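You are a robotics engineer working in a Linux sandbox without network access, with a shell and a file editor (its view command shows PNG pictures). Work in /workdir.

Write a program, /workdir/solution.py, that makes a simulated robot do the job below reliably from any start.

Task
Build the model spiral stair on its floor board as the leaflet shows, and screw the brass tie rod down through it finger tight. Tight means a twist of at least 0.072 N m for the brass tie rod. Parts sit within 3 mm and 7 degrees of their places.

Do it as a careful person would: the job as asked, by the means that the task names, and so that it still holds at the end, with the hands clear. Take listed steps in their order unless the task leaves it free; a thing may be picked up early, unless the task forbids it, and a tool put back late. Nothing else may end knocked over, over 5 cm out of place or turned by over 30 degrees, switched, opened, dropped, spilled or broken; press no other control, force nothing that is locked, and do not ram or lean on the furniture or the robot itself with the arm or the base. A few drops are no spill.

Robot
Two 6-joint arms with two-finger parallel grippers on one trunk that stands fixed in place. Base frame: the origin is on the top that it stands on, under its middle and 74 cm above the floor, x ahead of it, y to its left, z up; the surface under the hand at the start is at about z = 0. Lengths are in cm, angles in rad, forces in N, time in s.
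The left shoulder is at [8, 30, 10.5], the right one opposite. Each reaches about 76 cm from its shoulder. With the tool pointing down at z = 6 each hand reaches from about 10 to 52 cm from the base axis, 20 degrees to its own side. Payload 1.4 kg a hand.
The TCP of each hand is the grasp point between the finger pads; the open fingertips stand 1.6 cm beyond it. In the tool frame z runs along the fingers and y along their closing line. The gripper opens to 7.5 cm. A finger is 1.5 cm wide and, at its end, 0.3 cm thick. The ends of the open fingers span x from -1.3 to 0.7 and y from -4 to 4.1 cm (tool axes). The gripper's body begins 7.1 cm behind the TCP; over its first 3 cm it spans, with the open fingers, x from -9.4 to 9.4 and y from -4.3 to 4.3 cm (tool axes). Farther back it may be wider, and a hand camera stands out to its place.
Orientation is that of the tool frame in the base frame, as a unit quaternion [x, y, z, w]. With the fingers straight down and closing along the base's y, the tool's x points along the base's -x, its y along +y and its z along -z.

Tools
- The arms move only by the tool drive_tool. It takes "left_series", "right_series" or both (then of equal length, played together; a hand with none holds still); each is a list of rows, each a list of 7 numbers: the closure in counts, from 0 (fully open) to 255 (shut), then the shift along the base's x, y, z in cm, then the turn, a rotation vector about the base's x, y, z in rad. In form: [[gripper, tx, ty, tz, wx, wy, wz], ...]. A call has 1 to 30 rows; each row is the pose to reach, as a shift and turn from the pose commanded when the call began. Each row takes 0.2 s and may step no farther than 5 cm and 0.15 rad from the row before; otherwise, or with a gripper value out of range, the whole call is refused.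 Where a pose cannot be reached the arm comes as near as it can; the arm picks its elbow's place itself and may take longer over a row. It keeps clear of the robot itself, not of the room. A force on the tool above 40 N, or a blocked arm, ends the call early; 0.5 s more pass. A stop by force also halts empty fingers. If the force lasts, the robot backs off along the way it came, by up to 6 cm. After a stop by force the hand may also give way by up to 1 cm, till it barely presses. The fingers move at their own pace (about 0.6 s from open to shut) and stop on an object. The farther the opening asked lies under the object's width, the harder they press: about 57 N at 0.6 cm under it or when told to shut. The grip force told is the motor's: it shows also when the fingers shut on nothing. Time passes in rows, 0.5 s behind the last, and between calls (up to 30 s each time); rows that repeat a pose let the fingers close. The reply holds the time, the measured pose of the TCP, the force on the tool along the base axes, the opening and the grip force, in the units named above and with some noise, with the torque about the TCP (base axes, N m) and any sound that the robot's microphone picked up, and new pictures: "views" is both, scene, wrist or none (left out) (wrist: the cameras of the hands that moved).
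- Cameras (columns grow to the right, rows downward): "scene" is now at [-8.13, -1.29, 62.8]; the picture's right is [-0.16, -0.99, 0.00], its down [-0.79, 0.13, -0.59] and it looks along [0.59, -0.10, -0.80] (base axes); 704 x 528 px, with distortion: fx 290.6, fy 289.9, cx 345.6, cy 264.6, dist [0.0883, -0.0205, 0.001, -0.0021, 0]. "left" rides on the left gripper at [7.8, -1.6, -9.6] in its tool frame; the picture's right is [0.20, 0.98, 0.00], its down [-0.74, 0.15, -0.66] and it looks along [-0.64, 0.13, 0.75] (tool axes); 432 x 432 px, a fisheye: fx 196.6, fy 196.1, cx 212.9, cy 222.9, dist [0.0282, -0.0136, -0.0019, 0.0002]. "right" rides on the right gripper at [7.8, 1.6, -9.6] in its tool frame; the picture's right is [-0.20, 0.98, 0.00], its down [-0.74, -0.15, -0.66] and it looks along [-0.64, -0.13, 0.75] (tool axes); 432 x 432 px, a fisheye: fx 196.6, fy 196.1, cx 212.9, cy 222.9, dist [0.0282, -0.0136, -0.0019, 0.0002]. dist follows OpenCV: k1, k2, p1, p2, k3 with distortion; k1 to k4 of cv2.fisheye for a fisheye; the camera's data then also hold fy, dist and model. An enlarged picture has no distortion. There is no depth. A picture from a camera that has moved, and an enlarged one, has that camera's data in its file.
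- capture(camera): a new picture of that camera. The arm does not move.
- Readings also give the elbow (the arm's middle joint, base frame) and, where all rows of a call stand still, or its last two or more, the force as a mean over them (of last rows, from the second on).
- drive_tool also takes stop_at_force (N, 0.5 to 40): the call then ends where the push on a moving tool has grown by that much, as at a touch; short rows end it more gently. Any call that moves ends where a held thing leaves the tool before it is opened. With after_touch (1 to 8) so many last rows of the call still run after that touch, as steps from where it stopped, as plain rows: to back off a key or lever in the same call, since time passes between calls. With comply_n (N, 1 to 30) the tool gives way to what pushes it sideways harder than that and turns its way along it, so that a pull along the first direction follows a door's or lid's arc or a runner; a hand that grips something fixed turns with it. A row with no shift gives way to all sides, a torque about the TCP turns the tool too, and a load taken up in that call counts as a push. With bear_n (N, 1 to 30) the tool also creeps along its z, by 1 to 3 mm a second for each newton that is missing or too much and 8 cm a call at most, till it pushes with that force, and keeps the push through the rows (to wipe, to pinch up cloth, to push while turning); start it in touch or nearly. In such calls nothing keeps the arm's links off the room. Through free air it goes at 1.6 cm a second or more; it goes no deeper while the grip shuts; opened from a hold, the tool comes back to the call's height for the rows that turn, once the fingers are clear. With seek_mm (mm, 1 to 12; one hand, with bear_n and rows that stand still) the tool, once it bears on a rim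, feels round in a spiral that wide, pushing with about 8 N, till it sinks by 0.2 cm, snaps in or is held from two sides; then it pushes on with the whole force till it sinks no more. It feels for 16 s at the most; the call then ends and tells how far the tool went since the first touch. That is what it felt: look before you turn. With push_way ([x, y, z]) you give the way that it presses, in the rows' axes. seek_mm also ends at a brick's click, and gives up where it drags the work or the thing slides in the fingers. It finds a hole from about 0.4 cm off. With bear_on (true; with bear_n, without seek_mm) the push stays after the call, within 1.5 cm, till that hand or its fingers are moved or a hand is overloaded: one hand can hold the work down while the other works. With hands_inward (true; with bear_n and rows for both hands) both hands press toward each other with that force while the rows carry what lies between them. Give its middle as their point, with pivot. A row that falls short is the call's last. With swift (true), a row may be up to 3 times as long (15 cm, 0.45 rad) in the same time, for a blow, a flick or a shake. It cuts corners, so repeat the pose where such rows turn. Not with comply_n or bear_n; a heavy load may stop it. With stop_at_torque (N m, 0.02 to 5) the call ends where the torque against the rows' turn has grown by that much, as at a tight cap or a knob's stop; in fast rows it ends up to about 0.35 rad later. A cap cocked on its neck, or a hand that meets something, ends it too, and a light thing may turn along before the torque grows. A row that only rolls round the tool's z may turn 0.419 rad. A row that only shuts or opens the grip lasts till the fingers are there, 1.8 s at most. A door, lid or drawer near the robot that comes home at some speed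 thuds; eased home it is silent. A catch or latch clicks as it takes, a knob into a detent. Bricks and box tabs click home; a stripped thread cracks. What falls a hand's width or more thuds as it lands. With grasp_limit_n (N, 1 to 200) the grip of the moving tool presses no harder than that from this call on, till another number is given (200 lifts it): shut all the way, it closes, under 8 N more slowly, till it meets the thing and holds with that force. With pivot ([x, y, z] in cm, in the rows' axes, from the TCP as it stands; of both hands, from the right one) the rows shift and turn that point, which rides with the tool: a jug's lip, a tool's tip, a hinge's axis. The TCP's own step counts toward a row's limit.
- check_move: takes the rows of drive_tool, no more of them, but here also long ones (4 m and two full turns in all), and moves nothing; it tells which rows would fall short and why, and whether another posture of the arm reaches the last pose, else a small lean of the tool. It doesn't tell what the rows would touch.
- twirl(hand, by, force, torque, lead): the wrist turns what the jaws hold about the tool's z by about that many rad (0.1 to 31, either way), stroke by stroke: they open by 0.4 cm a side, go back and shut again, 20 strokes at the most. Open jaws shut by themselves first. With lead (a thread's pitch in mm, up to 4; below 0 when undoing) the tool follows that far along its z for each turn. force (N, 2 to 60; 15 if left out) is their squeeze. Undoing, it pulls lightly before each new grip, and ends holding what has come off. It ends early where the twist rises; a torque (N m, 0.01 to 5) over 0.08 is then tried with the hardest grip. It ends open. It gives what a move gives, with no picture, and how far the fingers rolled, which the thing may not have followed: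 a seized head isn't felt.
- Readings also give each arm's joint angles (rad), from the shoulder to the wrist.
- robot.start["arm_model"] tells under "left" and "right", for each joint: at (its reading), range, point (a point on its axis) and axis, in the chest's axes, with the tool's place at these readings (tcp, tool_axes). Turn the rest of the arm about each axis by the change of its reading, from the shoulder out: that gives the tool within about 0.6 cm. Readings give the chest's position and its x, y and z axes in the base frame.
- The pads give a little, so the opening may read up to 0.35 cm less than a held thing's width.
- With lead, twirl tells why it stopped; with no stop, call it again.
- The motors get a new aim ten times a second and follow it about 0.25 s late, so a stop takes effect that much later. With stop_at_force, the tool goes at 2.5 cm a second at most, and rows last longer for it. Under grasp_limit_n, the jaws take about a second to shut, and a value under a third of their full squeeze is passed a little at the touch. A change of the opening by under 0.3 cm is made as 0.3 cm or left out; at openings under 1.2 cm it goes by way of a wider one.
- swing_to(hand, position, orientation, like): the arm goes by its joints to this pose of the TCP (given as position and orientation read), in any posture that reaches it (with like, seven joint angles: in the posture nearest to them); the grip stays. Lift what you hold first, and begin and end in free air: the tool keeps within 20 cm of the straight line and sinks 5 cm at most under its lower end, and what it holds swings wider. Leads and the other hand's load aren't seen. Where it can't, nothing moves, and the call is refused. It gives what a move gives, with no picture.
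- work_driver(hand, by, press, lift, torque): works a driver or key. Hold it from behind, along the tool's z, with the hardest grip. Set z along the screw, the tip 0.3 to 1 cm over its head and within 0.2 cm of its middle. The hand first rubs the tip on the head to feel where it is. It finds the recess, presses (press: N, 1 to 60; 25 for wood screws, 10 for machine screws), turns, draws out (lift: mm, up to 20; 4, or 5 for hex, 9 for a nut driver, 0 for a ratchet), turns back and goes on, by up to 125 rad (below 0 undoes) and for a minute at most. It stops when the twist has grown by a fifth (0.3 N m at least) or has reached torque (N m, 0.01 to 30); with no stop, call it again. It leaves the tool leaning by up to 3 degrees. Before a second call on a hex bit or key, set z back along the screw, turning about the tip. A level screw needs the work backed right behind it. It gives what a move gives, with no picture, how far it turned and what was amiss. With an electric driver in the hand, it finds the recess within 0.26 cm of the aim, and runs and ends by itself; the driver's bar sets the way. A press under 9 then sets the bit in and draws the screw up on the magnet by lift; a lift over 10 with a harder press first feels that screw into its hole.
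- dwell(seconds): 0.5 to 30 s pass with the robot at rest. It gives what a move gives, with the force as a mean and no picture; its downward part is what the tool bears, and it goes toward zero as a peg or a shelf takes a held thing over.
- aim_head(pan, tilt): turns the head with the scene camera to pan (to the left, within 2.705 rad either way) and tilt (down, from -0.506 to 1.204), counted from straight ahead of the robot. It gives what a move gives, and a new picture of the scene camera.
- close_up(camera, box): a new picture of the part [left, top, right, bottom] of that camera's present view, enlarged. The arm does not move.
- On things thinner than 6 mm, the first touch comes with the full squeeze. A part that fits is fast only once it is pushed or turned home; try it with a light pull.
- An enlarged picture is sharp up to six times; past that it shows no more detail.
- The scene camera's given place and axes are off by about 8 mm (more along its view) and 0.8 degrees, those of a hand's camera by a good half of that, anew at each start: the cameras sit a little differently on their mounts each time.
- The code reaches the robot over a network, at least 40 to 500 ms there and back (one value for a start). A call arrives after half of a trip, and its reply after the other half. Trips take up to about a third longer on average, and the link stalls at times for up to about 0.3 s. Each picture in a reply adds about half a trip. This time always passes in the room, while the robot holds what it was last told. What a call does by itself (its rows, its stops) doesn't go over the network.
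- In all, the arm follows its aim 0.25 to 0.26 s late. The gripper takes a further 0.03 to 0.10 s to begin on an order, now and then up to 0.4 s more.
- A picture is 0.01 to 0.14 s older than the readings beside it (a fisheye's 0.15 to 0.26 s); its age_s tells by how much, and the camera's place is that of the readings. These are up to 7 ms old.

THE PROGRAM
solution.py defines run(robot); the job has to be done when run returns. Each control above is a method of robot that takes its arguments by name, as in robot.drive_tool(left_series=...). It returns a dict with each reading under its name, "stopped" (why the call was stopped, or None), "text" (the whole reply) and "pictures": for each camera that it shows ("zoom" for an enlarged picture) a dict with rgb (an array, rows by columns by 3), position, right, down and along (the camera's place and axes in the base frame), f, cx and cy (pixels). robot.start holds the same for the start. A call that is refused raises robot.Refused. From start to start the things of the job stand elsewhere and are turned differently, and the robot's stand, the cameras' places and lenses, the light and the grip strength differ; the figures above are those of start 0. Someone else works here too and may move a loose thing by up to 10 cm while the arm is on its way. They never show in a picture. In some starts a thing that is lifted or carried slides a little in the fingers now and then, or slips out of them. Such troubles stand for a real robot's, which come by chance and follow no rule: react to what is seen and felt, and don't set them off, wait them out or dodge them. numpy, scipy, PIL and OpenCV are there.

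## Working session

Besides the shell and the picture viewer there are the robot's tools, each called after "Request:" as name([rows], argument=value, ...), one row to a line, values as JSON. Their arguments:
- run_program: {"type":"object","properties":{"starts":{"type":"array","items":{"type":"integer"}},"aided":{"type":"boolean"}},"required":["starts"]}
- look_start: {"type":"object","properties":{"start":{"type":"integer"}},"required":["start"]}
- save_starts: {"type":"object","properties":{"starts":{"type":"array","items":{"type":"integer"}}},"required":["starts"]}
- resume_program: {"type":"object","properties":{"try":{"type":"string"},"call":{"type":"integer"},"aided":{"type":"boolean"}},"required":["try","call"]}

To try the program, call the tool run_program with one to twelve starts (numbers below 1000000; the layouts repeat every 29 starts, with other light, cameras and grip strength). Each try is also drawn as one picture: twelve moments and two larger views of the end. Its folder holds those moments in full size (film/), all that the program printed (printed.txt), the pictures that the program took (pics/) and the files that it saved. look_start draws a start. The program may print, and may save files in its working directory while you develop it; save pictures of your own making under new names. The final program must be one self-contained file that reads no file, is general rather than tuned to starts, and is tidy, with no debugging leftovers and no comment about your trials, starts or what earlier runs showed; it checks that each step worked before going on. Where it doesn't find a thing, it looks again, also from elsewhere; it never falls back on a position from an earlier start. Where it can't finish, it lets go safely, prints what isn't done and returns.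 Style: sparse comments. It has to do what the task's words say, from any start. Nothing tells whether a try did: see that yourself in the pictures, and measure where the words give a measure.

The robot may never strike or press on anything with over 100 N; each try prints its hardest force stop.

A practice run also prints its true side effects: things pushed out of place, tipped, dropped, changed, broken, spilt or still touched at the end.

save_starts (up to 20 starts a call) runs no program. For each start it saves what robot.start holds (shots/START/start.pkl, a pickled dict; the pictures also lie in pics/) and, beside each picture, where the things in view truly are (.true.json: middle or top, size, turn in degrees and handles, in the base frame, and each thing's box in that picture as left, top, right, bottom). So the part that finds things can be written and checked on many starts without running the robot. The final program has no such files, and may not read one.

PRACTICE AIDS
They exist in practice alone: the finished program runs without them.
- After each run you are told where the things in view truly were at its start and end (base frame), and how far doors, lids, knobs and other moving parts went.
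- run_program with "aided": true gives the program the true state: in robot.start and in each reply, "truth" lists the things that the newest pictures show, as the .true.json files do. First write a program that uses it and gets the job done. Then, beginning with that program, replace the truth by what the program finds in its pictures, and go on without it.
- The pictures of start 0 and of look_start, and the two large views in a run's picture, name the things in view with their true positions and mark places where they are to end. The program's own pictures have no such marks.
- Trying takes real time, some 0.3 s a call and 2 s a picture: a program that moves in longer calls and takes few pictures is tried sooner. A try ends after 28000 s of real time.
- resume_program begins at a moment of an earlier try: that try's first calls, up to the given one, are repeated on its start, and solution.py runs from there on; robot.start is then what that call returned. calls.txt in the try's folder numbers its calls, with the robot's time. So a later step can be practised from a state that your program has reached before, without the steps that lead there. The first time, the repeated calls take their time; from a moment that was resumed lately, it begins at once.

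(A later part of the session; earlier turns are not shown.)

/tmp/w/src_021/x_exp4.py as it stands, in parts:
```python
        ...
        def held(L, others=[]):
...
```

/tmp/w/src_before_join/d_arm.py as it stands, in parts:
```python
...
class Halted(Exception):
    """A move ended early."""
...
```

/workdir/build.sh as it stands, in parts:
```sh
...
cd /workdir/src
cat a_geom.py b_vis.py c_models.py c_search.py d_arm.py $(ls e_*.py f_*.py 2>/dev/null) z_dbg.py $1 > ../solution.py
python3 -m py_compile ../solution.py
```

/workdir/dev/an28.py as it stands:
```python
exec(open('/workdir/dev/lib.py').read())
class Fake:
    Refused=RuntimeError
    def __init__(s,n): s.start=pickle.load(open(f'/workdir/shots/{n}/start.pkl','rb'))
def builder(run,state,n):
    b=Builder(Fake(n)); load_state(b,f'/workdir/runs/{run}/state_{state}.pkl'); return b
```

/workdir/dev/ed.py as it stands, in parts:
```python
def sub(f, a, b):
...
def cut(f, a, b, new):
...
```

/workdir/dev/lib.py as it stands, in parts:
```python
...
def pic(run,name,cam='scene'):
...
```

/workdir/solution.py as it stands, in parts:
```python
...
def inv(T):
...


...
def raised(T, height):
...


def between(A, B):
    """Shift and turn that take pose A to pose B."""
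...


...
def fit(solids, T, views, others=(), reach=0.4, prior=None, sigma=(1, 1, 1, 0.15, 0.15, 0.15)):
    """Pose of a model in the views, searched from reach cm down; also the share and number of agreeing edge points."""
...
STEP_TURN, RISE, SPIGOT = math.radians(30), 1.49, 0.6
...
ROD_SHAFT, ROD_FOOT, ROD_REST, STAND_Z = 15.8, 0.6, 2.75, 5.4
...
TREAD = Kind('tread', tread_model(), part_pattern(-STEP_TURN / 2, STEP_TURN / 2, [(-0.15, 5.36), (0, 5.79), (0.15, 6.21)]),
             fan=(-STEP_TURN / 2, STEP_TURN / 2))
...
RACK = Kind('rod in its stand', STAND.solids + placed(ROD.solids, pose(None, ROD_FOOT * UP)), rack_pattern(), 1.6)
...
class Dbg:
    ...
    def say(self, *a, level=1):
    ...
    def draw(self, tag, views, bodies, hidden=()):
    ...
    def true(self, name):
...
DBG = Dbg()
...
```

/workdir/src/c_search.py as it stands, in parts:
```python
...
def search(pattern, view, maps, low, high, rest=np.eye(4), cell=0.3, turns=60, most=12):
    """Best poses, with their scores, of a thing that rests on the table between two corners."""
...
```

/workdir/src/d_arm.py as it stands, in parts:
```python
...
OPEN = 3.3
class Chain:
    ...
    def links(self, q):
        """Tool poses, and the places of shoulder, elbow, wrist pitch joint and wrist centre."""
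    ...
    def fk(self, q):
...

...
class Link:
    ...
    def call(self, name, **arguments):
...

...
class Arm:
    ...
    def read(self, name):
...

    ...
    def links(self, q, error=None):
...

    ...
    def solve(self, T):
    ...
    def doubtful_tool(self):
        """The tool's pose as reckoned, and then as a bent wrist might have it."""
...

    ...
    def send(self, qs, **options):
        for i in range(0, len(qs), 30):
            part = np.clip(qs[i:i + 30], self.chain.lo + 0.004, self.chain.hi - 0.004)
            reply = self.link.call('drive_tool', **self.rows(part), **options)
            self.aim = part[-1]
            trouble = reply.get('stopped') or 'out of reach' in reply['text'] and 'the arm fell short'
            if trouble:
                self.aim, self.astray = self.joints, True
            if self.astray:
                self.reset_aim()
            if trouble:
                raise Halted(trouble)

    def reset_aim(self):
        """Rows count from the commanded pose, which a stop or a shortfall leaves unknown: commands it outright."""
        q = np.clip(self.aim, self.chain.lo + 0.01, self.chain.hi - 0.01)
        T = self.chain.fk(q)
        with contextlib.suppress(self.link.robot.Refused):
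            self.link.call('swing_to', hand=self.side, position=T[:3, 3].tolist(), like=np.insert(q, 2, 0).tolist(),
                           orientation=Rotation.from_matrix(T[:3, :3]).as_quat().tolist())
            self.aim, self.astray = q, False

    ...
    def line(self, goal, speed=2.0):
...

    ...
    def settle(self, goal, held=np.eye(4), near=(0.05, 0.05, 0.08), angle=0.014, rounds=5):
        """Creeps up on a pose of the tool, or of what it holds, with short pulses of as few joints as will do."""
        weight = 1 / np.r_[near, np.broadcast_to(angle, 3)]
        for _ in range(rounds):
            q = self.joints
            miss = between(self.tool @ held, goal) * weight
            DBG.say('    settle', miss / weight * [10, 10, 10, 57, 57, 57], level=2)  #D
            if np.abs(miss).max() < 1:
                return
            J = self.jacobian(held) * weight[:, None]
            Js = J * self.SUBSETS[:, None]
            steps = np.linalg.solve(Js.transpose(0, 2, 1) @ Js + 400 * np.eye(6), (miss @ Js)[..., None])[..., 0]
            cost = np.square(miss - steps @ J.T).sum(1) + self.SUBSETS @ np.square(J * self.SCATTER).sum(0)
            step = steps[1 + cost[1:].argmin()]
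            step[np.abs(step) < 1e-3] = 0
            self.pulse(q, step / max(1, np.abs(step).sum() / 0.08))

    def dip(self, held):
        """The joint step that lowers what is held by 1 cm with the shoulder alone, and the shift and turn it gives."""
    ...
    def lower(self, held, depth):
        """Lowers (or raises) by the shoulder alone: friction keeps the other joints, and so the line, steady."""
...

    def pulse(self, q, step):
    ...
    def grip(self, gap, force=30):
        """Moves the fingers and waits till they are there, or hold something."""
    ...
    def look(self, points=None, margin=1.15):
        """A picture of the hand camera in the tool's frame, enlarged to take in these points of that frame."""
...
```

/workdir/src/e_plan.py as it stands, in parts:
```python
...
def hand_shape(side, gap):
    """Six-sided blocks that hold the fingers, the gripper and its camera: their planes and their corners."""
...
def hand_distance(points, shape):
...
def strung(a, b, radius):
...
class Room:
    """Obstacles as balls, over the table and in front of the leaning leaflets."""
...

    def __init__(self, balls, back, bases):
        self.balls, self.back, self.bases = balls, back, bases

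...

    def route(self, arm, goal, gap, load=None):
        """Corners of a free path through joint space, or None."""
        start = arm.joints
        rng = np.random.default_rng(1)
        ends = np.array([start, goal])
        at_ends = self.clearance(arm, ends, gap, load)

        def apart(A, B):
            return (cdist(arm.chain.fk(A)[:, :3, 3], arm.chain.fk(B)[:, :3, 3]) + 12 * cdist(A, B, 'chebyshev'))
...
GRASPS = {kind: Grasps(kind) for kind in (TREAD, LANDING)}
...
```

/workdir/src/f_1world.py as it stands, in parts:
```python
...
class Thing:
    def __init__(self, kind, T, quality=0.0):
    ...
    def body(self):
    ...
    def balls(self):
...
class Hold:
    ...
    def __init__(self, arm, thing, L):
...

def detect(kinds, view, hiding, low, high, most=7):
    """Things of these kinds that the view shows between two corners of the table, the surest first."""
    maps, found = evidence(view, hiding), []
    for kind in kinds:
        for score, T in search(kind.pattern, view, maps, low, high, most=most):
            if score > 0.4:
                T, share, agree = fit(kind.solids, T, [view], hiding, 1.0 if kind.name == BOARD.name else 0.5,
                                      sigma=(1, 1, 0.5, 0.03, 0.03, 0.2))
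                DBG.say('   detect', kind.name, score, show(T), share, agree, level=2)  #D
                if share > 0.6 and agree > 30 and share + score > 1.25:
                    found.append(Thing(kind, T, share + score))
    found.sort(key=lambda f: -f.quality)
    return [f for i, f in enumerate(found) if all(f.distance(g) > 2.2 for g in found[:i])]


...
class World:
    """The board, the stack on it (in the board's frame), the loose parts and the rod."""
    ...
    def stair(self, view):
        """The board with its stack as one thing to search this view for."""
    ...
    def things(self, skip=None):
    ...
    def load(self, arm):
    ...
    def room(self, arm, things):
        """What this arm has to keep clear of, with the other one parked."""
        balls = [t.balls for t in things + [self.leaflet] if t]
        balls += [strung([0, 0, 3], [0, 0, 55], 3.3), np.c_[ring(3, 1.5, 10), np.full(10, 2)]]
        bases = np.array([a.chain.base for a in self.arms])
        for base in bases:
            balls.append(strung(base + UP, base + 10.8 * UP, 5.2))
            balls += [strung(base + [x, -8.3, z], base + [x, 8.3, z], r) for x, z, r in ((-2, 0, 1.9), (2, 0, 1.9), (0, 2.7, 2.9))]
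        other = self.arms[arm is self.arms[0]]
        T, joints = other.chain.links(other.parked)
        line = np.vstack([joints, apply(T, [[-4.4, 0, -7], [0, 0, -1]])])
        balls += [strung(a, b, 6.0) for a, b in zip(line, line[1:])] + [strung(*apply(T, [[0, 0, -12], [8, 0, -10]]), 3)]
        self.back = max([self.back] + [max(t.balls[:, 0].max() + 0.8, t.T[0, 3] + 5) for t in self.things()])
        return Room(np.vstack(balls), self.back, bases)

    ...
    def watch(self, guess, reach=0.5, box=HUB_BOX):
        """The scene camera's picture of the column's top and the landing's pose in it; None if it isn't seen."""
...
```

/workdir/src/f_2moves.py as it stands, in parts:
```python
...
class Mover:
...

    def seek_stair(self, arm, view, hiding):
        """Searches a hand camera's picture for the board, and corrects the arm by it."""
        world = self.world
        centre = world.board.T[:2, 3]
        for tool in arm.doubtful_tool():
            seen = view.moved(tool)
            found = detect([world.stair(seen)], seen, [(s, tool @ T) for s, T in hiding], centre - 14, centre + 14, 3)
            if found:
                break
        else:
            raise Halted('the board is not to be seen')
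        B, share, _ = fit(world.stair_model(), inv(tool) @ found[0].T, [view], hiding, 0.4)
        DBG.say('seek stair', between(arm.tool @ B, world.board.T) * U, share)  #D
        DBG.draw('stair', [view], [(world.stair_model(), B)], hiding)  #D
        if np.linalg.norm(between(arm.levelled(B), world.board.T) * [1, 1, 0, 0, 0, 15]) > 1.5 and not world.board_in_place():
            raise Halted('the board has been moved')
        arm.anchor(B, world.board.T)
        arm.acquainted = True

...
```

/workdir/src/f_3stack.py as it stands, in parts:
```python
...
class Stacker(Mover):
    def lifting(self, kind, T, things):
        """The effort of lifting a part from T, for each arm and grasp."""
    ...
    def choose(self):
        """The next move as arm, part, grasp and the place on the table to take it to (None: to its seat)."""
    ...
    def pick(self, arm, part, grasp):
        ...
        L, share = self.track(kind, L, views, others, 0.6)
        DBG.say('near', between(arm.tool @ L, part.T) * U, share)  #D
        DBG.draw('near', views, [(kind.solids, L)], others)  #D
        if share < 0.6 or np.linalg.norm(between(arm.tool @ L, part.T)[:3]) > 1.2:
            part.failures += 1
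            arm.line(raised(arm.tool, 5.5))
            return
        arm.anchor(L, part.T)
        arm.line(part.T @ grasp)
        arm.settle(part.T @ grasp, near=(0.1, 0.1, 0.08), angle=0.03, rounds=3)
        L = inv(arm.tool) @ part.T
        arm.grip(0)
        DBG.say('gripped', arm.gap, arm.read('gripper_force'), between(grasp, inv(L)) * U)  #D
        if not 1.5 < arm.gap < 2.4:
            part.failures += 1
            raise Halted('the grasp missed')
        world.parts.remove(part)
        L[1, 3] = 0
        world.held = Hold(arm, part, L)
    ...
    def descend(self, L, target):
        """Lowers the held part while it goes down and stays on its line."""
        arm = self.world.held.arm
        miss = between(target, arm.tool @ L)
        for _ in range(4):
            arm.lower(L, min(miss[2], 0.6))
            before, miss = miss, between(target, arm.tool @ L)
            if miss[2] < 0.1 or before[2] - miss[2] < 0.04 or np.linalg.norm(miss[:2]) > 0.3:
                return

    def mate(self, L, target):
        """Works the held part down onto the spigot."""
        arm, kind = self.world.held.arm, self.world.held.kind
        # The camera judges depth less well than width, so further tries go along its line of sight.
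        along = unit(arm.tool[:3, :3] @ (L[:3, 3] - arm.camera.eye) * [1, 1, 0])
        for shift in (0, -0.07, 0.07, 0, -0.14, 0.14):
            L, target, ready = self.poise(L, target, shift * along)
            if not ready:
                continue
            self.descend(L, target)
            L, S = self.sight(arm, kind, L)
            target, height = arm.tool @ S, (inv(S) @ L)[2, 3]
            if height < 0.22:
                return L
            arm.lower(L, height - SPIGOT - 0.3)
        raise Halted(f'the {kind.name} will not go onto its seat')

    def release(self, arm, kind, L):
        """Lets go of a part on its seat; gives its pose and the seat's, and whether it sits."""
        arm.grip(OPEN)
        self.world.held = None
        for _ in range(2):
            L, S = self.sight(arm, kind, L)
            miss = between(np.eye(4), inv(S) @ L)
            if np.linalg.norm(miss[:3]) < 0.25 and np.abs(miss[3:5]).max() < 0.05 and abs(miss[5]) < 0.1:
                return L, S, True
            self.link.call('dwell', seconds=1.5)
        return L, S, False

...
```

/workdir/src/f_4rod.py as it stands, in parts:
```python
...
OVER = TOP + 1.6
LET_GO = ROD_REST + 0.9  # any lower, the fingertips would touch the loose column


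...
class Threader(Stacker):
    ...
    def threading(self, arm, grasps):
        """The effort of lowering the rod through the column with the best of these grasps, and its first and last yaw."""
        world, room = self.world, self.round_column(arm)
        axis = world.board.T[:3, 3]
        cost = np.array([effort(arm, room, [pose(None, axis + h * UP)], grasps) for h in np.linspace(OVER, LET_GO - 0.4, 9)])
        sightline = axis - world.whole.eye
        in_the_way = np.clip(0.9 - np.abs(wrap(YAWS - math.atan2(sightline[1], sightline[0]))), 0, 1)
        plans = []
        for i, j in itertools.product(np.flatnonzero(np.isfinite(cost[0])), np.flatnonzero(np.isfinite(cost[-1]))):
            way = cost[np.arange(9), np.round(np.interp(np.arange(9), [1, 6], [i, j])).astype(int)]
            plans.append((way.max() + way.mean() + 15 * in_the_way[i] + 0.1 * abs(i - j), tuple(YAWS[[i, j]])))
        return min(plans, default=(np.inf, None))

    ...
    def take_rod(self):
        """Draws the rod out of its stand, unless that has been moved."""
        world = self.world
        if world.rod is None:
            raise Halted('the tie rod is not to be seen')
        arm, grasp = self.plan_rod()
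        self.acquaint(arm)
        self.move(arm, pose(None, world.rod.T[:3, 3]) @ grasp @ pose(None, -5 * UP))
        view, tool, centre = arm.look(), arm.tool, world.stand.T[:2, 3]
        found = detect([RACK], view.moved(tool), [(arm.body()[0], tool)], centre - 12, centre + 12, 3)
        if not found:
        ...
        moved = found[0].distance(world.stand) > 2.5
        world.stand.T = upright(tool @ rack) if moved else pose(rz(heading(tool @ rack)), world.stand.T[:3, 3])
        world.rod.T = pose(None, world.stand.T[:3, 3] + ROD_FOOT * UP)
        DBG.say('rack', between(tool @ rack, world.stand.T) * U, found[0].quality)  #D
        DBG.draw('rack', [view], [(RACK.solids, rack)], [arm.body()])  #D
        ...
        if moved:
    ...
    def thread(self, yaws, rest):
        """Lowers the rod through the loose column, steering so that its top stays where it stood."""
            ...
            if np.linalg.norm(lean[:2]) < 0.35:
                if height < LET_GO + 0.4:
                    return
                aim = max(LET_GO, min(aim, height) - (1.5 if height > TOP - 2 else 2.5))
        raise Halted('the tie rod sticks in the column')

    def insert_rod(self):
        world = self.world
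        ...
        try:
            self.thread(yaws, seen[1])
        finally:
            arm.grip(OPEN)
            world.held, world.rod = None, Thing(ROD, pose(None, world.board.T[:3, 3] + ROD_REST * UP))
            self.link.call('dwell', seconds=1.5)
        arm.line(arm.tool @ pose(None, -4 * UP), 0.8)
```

View /workdir/runs/023_start11/d0393_near.jpg

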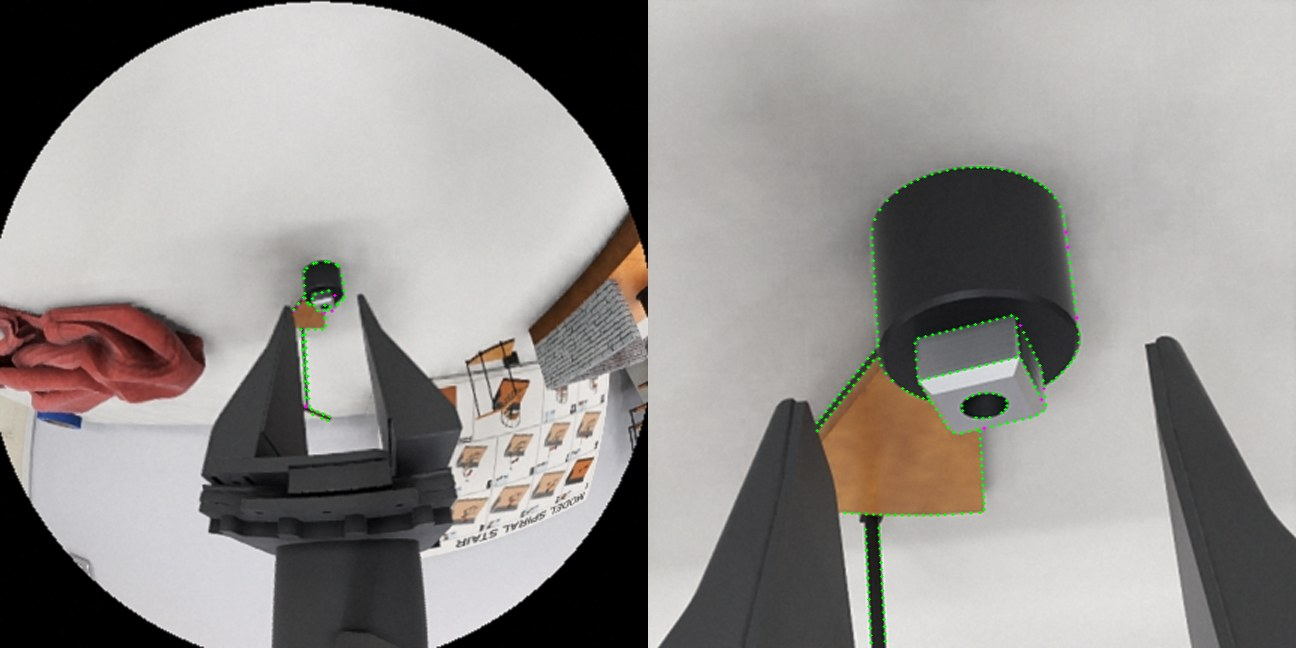

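```bash
cd /workdir; python3 - <<'E'
import re,glob,numpy as np
z=[];L=[]
for f in sorted(glob.glob('/workdir/runs/023*/log.txt')):
    lines=open(f).read().split('\n')
    for i,l in enumerate(lines):
        if '] near [' in l and 'settle' in lines[i+1]:
            v=[float(x) for x in re.search(r'settle \[([^\]]*)\]',lines[i+1]).group(1).split()]; z.append(v)
        m=re.search(r'gripped ([\d.]+) ([\d.]+) \[([^\]]*)\]',l)
        if m: L.append([float(x) for x in m.group(3).split()])
z=np.array(z);L=np.array(L); np.set_printoptions(precision=1,suppress=True)
print(len(z)); print(np.percentile(z,[0,5,25,50,75,95,100],axis=0)); print(np.percentile(L,[0,5,50,95,100],axis=0))
E
```

```text
123
[[-2.4 -4.2 -5.1 -1.2 -2.  -0.4]
 [-1.5 -2.5 -3.4 -0.7 -1.3 -0.3]
 [-0.4 -1.  -1.1 -0.3 -0.5 -0.1]
 [ 0.7  0.   0.3  0.  -0.2 -0. ]
 [ 2.3  0.9  1.1  0.3  0.1  0.1]
 [ 4.7  3.2  1.9  1.1  0.5  0.3]
 [ 7.   5.6  2.7  2.   0.7  0.6]]
[[-7.  -4.6 -1.  -1.2 -1.5 -0.6]
 [-1.  -1.  -0.8 -0.5 -0.7 -0.3]
 [-0.1  0.   0.2  0.   0.   0. ]
 [ 1.4  1.2  1.6  0.8  0.8  0.4]
 [ 6.7  5.8  3.1  2.   2.8  0.6]]
```

```bash
cd /workdir; for f in runs/0{17,18,19,20,21,22,23}*/log.txt; do grep -H "SETBACK" $f | grep -i "left the tool\|not in the fingers\|missed\|gone" | sed 's/runs.//; s/.log.txt//; s/(the readings.*one//' | cut -c1-230; done; grep -l -i "thud" runs/0*/log.txt; ls -d runs/0{17,18,19,20,21,22,23}* | wc -l; grep -h "in hand \[" runs/02[0-3]*/log.txt | grep -v knob | awk '{gsub(/[][]/," "); m=0; for(i=5;i<=7;i++){v=$i<0?-$i:$i; if(v>m)m=v}; a=0; for(i=8;i<=10;i++){v=$i<0?-$i:$i; if(v>a)a=v}; if(m>3.5||a>5) print}' | cut -c1-100
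```

```text
019_start3:[485 701s] SETBACK stopped in row 9 (right hand): the held thing left the tool; the commanded pose is now the measured one send:748 < follow:767 < line:789 < pick:1525 < step:1653 < advance:2073 < work:2107
020_start4:[261 339s] SETBACK stopped in row 5 (left hand): the held thing left the tool; the commanded pose is now the measured one send:755 < follow:781 < line:803 < pick:1546 < step:1694 < advance:2112 < work:2147
020_start5:[123 169s] SETBACK a tread is gone pick:1515 < step:1694 < advance:2112 < work:2147
020_start5:[142 198s] SETBACK a tread is gone pick:1515 < step:1694 < advance:2112 < work:2147
020_start5:[226 304s] SETBACK stopped in row 5 (right hand): the held thing left the tool; the commanded pose is now the measured one send:755 < follow:781 < line:803 < pick:1546 < step:1694 < advance:2112 < work:2147
023_start30:[132 188s] SETBACK stopped in row 5 (left hand): the held thing left the tool; the commanded pose is now the measured one send:782 < follow:812 < line:834 < pick:1604 < step:1773 < advance:2164 < work:2201
023_start34:[604 816s] SETBACK the tie rod is gone take_rod:1842 < advance:2166 < work:2201
28
 251 306s  in hand   4.9  -1.83 -5.5  -1.49 -8.26 -2.22  0.611 1.9
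 438 560s  in hand  -1.56  3.65  0.66 -0.14  0.6  -0.64  0.869 1.9
 246 390s  in hand   4.29  1.05 -1.2   0.87 -2.72 -0.74  0.822 1.9
 445 615s  in hand  -0.86 -0.51  0.38 -2.1   0.19 -5.88  0.875 1.88
 514 725s  in hand  -0.69 -3.53  0.29  1.49 -0.16  2.63  0.858 1.85
 411 511s  in hand  -5.32  5.53  8.16  1.33 -3.32  3.    0.725 1.9
 40 52s  in hand   3.5   1.1  -1.35 -2.72 -0.05 -5.85  0.957 1.91
```

```bash
cd /workdir; cp -r src /tmp/w/src_023; cat > /tmp/w/e1.py <<'E'
exec(open('/workdir/dev/ed.py').read())
cut('d_arm.py','''            self.aim = part[-1]
''','''    def reset_aim''','''            stopped, short = reply.get('stopped'), 'out of reach' in reply['text']
            self.aim = self.joints if stopped or short else part[-1]
            if stopped or short or self.astray:
                self.reset_aim()
            if stopped:
                raise Halted(stopped)
            if short and np.abs(self.joints - part[-1]).max() > 0.08:
                self.barred.append(part[-1])
                raise Halted('the arm fell short')

''')
sub('d_arm.py','''        T = self.chain.fk(q)
        with contextlib.suppress''','''        T, self.astray = self.chain.fk(q), True
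        with contextlib.suppress''')
sub('d_arm.py','''        """Creeps up on a pose of the tool, or of what it holds, with short pulses of as few joints as will do."""''',
'''        """Creeps up on a pose of the tool, or of what it holds, with short pulses of as few joints as will do; gives what is left."""''')
sub('d_arm.py','''            if np.abs(miss).max() < 1:
                return
''','''            if np.abs(miss).max() < 1:
                break
''')
sub('d_arm.py','''            self.pulse(q, step / max(1, np.abs(step).sum() / 0.08))
''','''            self.pulse(q, step / max(1, np.abs(step).sum() / 0.08))
        return between(self.tool @ held, goal)
''')

# own body
cut('e_plan.py','''    def __init__(self, balls, back, bases):''','''    def route(''','''    def __init__(self, balls, body, back, bases):
        self.balls, self.body, self.back, self.bases = balls, body, back, bases

    def clearance(self, arm, qs, gap, load=None, low=False):
        """Least distance at each row of joint angles. With low, fingers and load may go down to the table,
        and it is left to the robot to judge a close pass of its own body."""
        T, joints = arm.links(np.atleast_2d(qs))
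        R, p = T[:, :3, :3], T[:, :3, 3]
        shape = hand_shape(arm.side, round(gap, 1))
        corners = shape[2] if load is None else np.vstack([load[:, :3], shape[2]])
        span = np.linalg.norm(corners - [0, 0, -6], axis=1).max() + 4
        along = np.linspace(0, 1, 6)[:, None, None]
        upper, fore, neck = (joints[:, k] + along * (joints[:, k + 1] - joints[:, k]) for k in range(3))
        fore = np.vstack([fore, neck]).reshape(-1, 3)

        def distance(balls):
            least = np.full(len(T), 4.0)
            i, j = np.nonzero(cdist(p - 6 * R[:, :, 2], balls[:, :3]) - balls[:, 3] < span)
            local = np.einsum('nk,nkl->nl', balls[j, :3] - p[i], R[i])
            apart = hand_distance(local, shape)
            if load is not None and len(local):
                apart = np.minimum(apart, cdist(local, load[:, :3]).min(1) - load[0, 3])
            np.minimum.at(least, i, apart - balls[j, 3])
            tall = balls[balls[:, 2] + balls[:, 3] > fore[:, 2].min() - 10]
            return np.minimum(least, (cdist(fore, tall[:, :3]) - tall[:, 3]).min(1, initial=9).reshape(12, -1).min(0) - 4.2)

        # The robot keeps its hand cameras wide of the arms' bases.
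        lens = np.linspace([9.8, 2, -11.1], [10.5, 2, -5], 3) * [1, -np.sign(arm.chain.base[1]), 1] @ R.transpose(0, 2, 1) + p[:, None]
        lens[..., 2] = np.maximum(lens[..., 2] - 8.6, 0)
        lens = (np.linalg.norm(lens[:, None] - self.bases[:, None], axis=3) - [7.4, 5.9, 4.4]).min((1, 2))
        upper = hand_distance(np.einsum('snk,nkl->snl', upper - p, R).reshape(-1, 3), shape).reshape(6, -1).min(0) - 4.0
        own = np.min([distance(self.body), lens, upper], 0)
        outer = corners @ R.transpose(0, 2, 1) + p[:, None]
        return np.min([distance(self.balls), np.maximum(own, 0.35 + 0.13 * own) if low else own,
                       outer[:, -32 if low else 0:, 2].min(1) - (self.CLUTTER if low else self.RAILS),
                       (self.back + self.LEAFLET_SLOPE * outer[..., 2] - outer[..., 0]).min(1)], 0)

''')
sub('f_1world.py','''        balls = [t.balls for t in things + [self.leaflet] if t]
        balls += [strung(''','''        balls = [strung(''')
sub('f_1world.py','''        return Room(np.vstack(balls), self.back, bases)''','''        return Room(np.vstack([t.balls for t in things + [self.leaflet] if t] + [np.zeros((0, 4))]), np.vstack(balls), self.back, bases)''')
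sub('f_1world.py','''max([self.back] + [max(''','''max([self.back] + [max(''')

# searching with a hand camera
sub('f_1world.py','''def detect(kinds, view, hiding, low, high, most=7):''','''def detect(kinds, view, hiding, low, high, most=7, guesses=()):''')
sub('f_1world.py','''        for score, T in search(kind.pattern, view, maps, low, high, most=most):''','''        for score, T in search(kind.pattern, view, maps, low, high, most=most) + [(0.55, T) for T in guesses]:''')
cut('f_2moves.py','''    def seek_stair(''','''        DBG.say('seek stair',''','''    def seek(self, arm, view, hiding, kind, known):
        """Searches a hand camera's picture for a large thing near its place; gives its pose in the tool's frame."""
        for tool in arm.doubtful_tool():
            found = detect([kind], view.moved(tool), [(s, tool @ T) for s, T in hiding], known[:2, 3] - 14, known[:2, 3] + 14, 3, [known])
            if found:
                return fit(kind.solids, inv(tool) @ found[0].T, [view], hiding, 0.4)[0]
        raise Halted(f'the {kind.name} is not to be seen')

    def seek_stair(self, arm, view, hiding):
        world = self.world
        B = self.seek(arm, view, hiding, world.stair(view.moved(arm.tool)), world.board.T)
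''')
sub('f_2moves.py','''world.board.T) * U, share)  #D
        DBG.draw('stair\'''','''world.board.T) * U)  #D
        DBG.draw('stair\'''')
cut('f_4rod.py','''        view, tool, centre = arm.look(), arm.tool''','''        world.stand.T = upright''','''        view, tool = arm.look(), arm.tool
        rack = self.seek(arm, view, [arm.body()], RACK, world.stand.T)
        moved = np.linalg.norm(between(tool @ rack, world.stand.T)[:2]) > 2.5
''')
sub('f_4rod.py','''world.stand.T) * U, found[0].quality)  #D''','''world.stand.T) * U)  #D''')

# picking
sub('f_3stack.py','''        arm.line(part.T @ grasp)
        arm.settle(part.T @ grasp, near=(0.1, 0.1, 0.08), angle=0.03, rounds=3)
''','''        arm.line(raised(part.T, 0.2) @ grasp, 0.7)
        if np.abs(arm.settle(part.T @ grasp, near=(0.1, 0.1, 0.08), angle=0.03) * [1, 1, 1.5, 4, 4, 4]).max() > 0.35:
            arm.barred.append(arm.solve(part.T @ grasp))
            arm.line(raised(arm.tool, 8))
            return
''')
cut('f_3stack.py','''        """Lowers the held part while it goes down and stays on its line."""''','''    def mate(''','''        """Lowers the held part while it stays on its line, pressing harder where friction holds it up."""
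        arm = self.world.held.arm
        miss, press = between(target, arm.tool @ L), 0.0
        for _ in range(6):
            arm.lower(L, min(miss[2], 0.6) + press)
            before, miss = miss, between(target, arm.tool @ L)
            if miss[2] < 0.1 or np.linalg.norm(miss[:2]) > 0.3:
                break
            if before[2] - miss[2] < 0.04:
                if press > 0.9 or miss[2] > SPIGOT:
                    break
                press += 0.5
        if press:
            arm.send([arm.joints])

''')
sub('f_3stack.py','''if np.linalg.norm(miss[:3]) < 0.25 and np.abs(miss[3:5])''','''if miss[2] < 0.2 and np.linalg.norm(miss[:3]) < 0.45 and np.abs(miss[3:5])''')

# setting the rod down
sub('f_4rod.py','''LET_GO = ROD_REST + 0.9  # any lower, the fingertips would touch the loose column
''','')
sub('f_4rod.py','''np.linspace(OVER, LET_GO - 0.4, 9)''','''np.linspace(OVER, ROD_REST + 0.3, 9)''')
sub('f_4rod.py','''                if height < LET_GO + 0.4:
                    return
                aim = max(LET_GO, min(''','''                if height < ROD_REST + 0.55:
                    return
                aim = max(ROD_REST + 0.2, min(''')
sub('f_4rod.py','''    def insert_rod(self):''','''    def bed(self):
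        """Sets the rod's tip down on the thread, since even a short drop can throw the loose column over."""
        arm, L = self.world.held.arm, self.world.held.L
        for depth in (0.3, 0.3, 0.5, 0.7):
            before = (arm.tool @ L)[2, 3]
            arm.lower(L, depth)
            height = (arm.tool @ L)[2, 3]
            DBG.say('bed', before, height, arm.read('contact_force'))  #D
            if height < ROD_REST - 0.3 or before - height < 0.1 * depth and (depth > 0.3 or height < ROD_REST + 0.1):
                break
        arm.send([arm.joints])

    def insert_rod(self):''')
sub('f_4rod.py','''            self.thread(yaws, seen[1])
        finally:
            arm.grip(OPEN)
''','''            self.thread(yaws, seen[1])
            self.bed()
        finally:
            arm.grip(2.1, 20)
            arm.grip(OPEN)
''')
sub('f_4rod.py','''            self.link.call('dwell', seconds=1.5)
        arm.line(arm.tool''','''        DBG.say('RELEASED', world.watch(seen[1], 0.8) and DBG.true('brass tie rod'), DBG.true('stair landing'))  #D
        arm.line(arm.tool''')
E
python3 /tmp/w/e1.py; ./build.sh x_full.py; python3 dev/undef.py solution.py | grep -v "unused local"; cat > dev/an29.py <<'E'
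exec(open('/workdir/dev/an28.py').read())
b=builder('023_start8','0368',8); w=b.world
p=[p for p in w.parts if p.kind is TREAD][0]
G=GRASPS[TREAD].poses
c=b.lifting(TREAD,p.T,w.things(p))
for a,g in zip(*np.nonzero(np.isfinite(c))):
    T=p.T@G[g]; print(a,' yaw %4.0f tilt %.2f'%(np.degrees(math.atan2(-T[1,0],-T[0,0])),math.asin(-T[2,0])),round(c[a,g],1),round(GRASPS[TREAD].cost[g],1),end=';')
t=time.time()
World.scene=lambda s,p=None: pic('023_start8',sorted(f[:-4] for f in os.listdir('/workdir/runs/023_start8/pics') if f.endswith('scene.png'))[-1])
Mover.park=lambda s,a:None
print(b.choose()[0].side,time.time()-t)
E
python3 dev/an29.py
```

```text
unused globals ['Grasps', 'Resumed', 'load_state', 'os', 'run']
unused methods []
0  yaw -118 tilt 0.56 14.2 1.7;0  yaw  -46 tilt 0.56 15.4 2.1;1  yaw   98 tilt -0.14 8.6 5.1;1  yaw  110 tilt -0.14 7.6 4.5;1  yaw  122 tilt -0.14 8.9 4.5;1  yaw  134 tilt -0.14 10.3 4.5;1  yaw  146 tilt -0.14 12.2 4.5;1  yaw   98 tilt -0.00 8.1 3.9;1  yaw  110 tilt -0.00 9.2 3.3;1  yaw  122 tilt -0.00 9.2 3.3;1  yaw  134 tilt -0.00 10.2 3.3;1  yaw  -34 tilt 0.14 10.1 3.8;1  yaw  -22 tilt 0.14 11.1 3.5;1  yaw  -10 tilt 0.14 9.3 3.6;1  yaw  110 tilt 0.14 11.1 2.1;1  yaw  122 tilt 0.14 10.4 2.0;1  yaw  -34 tilt 0.28 11.4 2.0;[0 0s] plan [(8, 1, 16.2), (9, 0, 4.9)]
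right 0.13161492347717285
```

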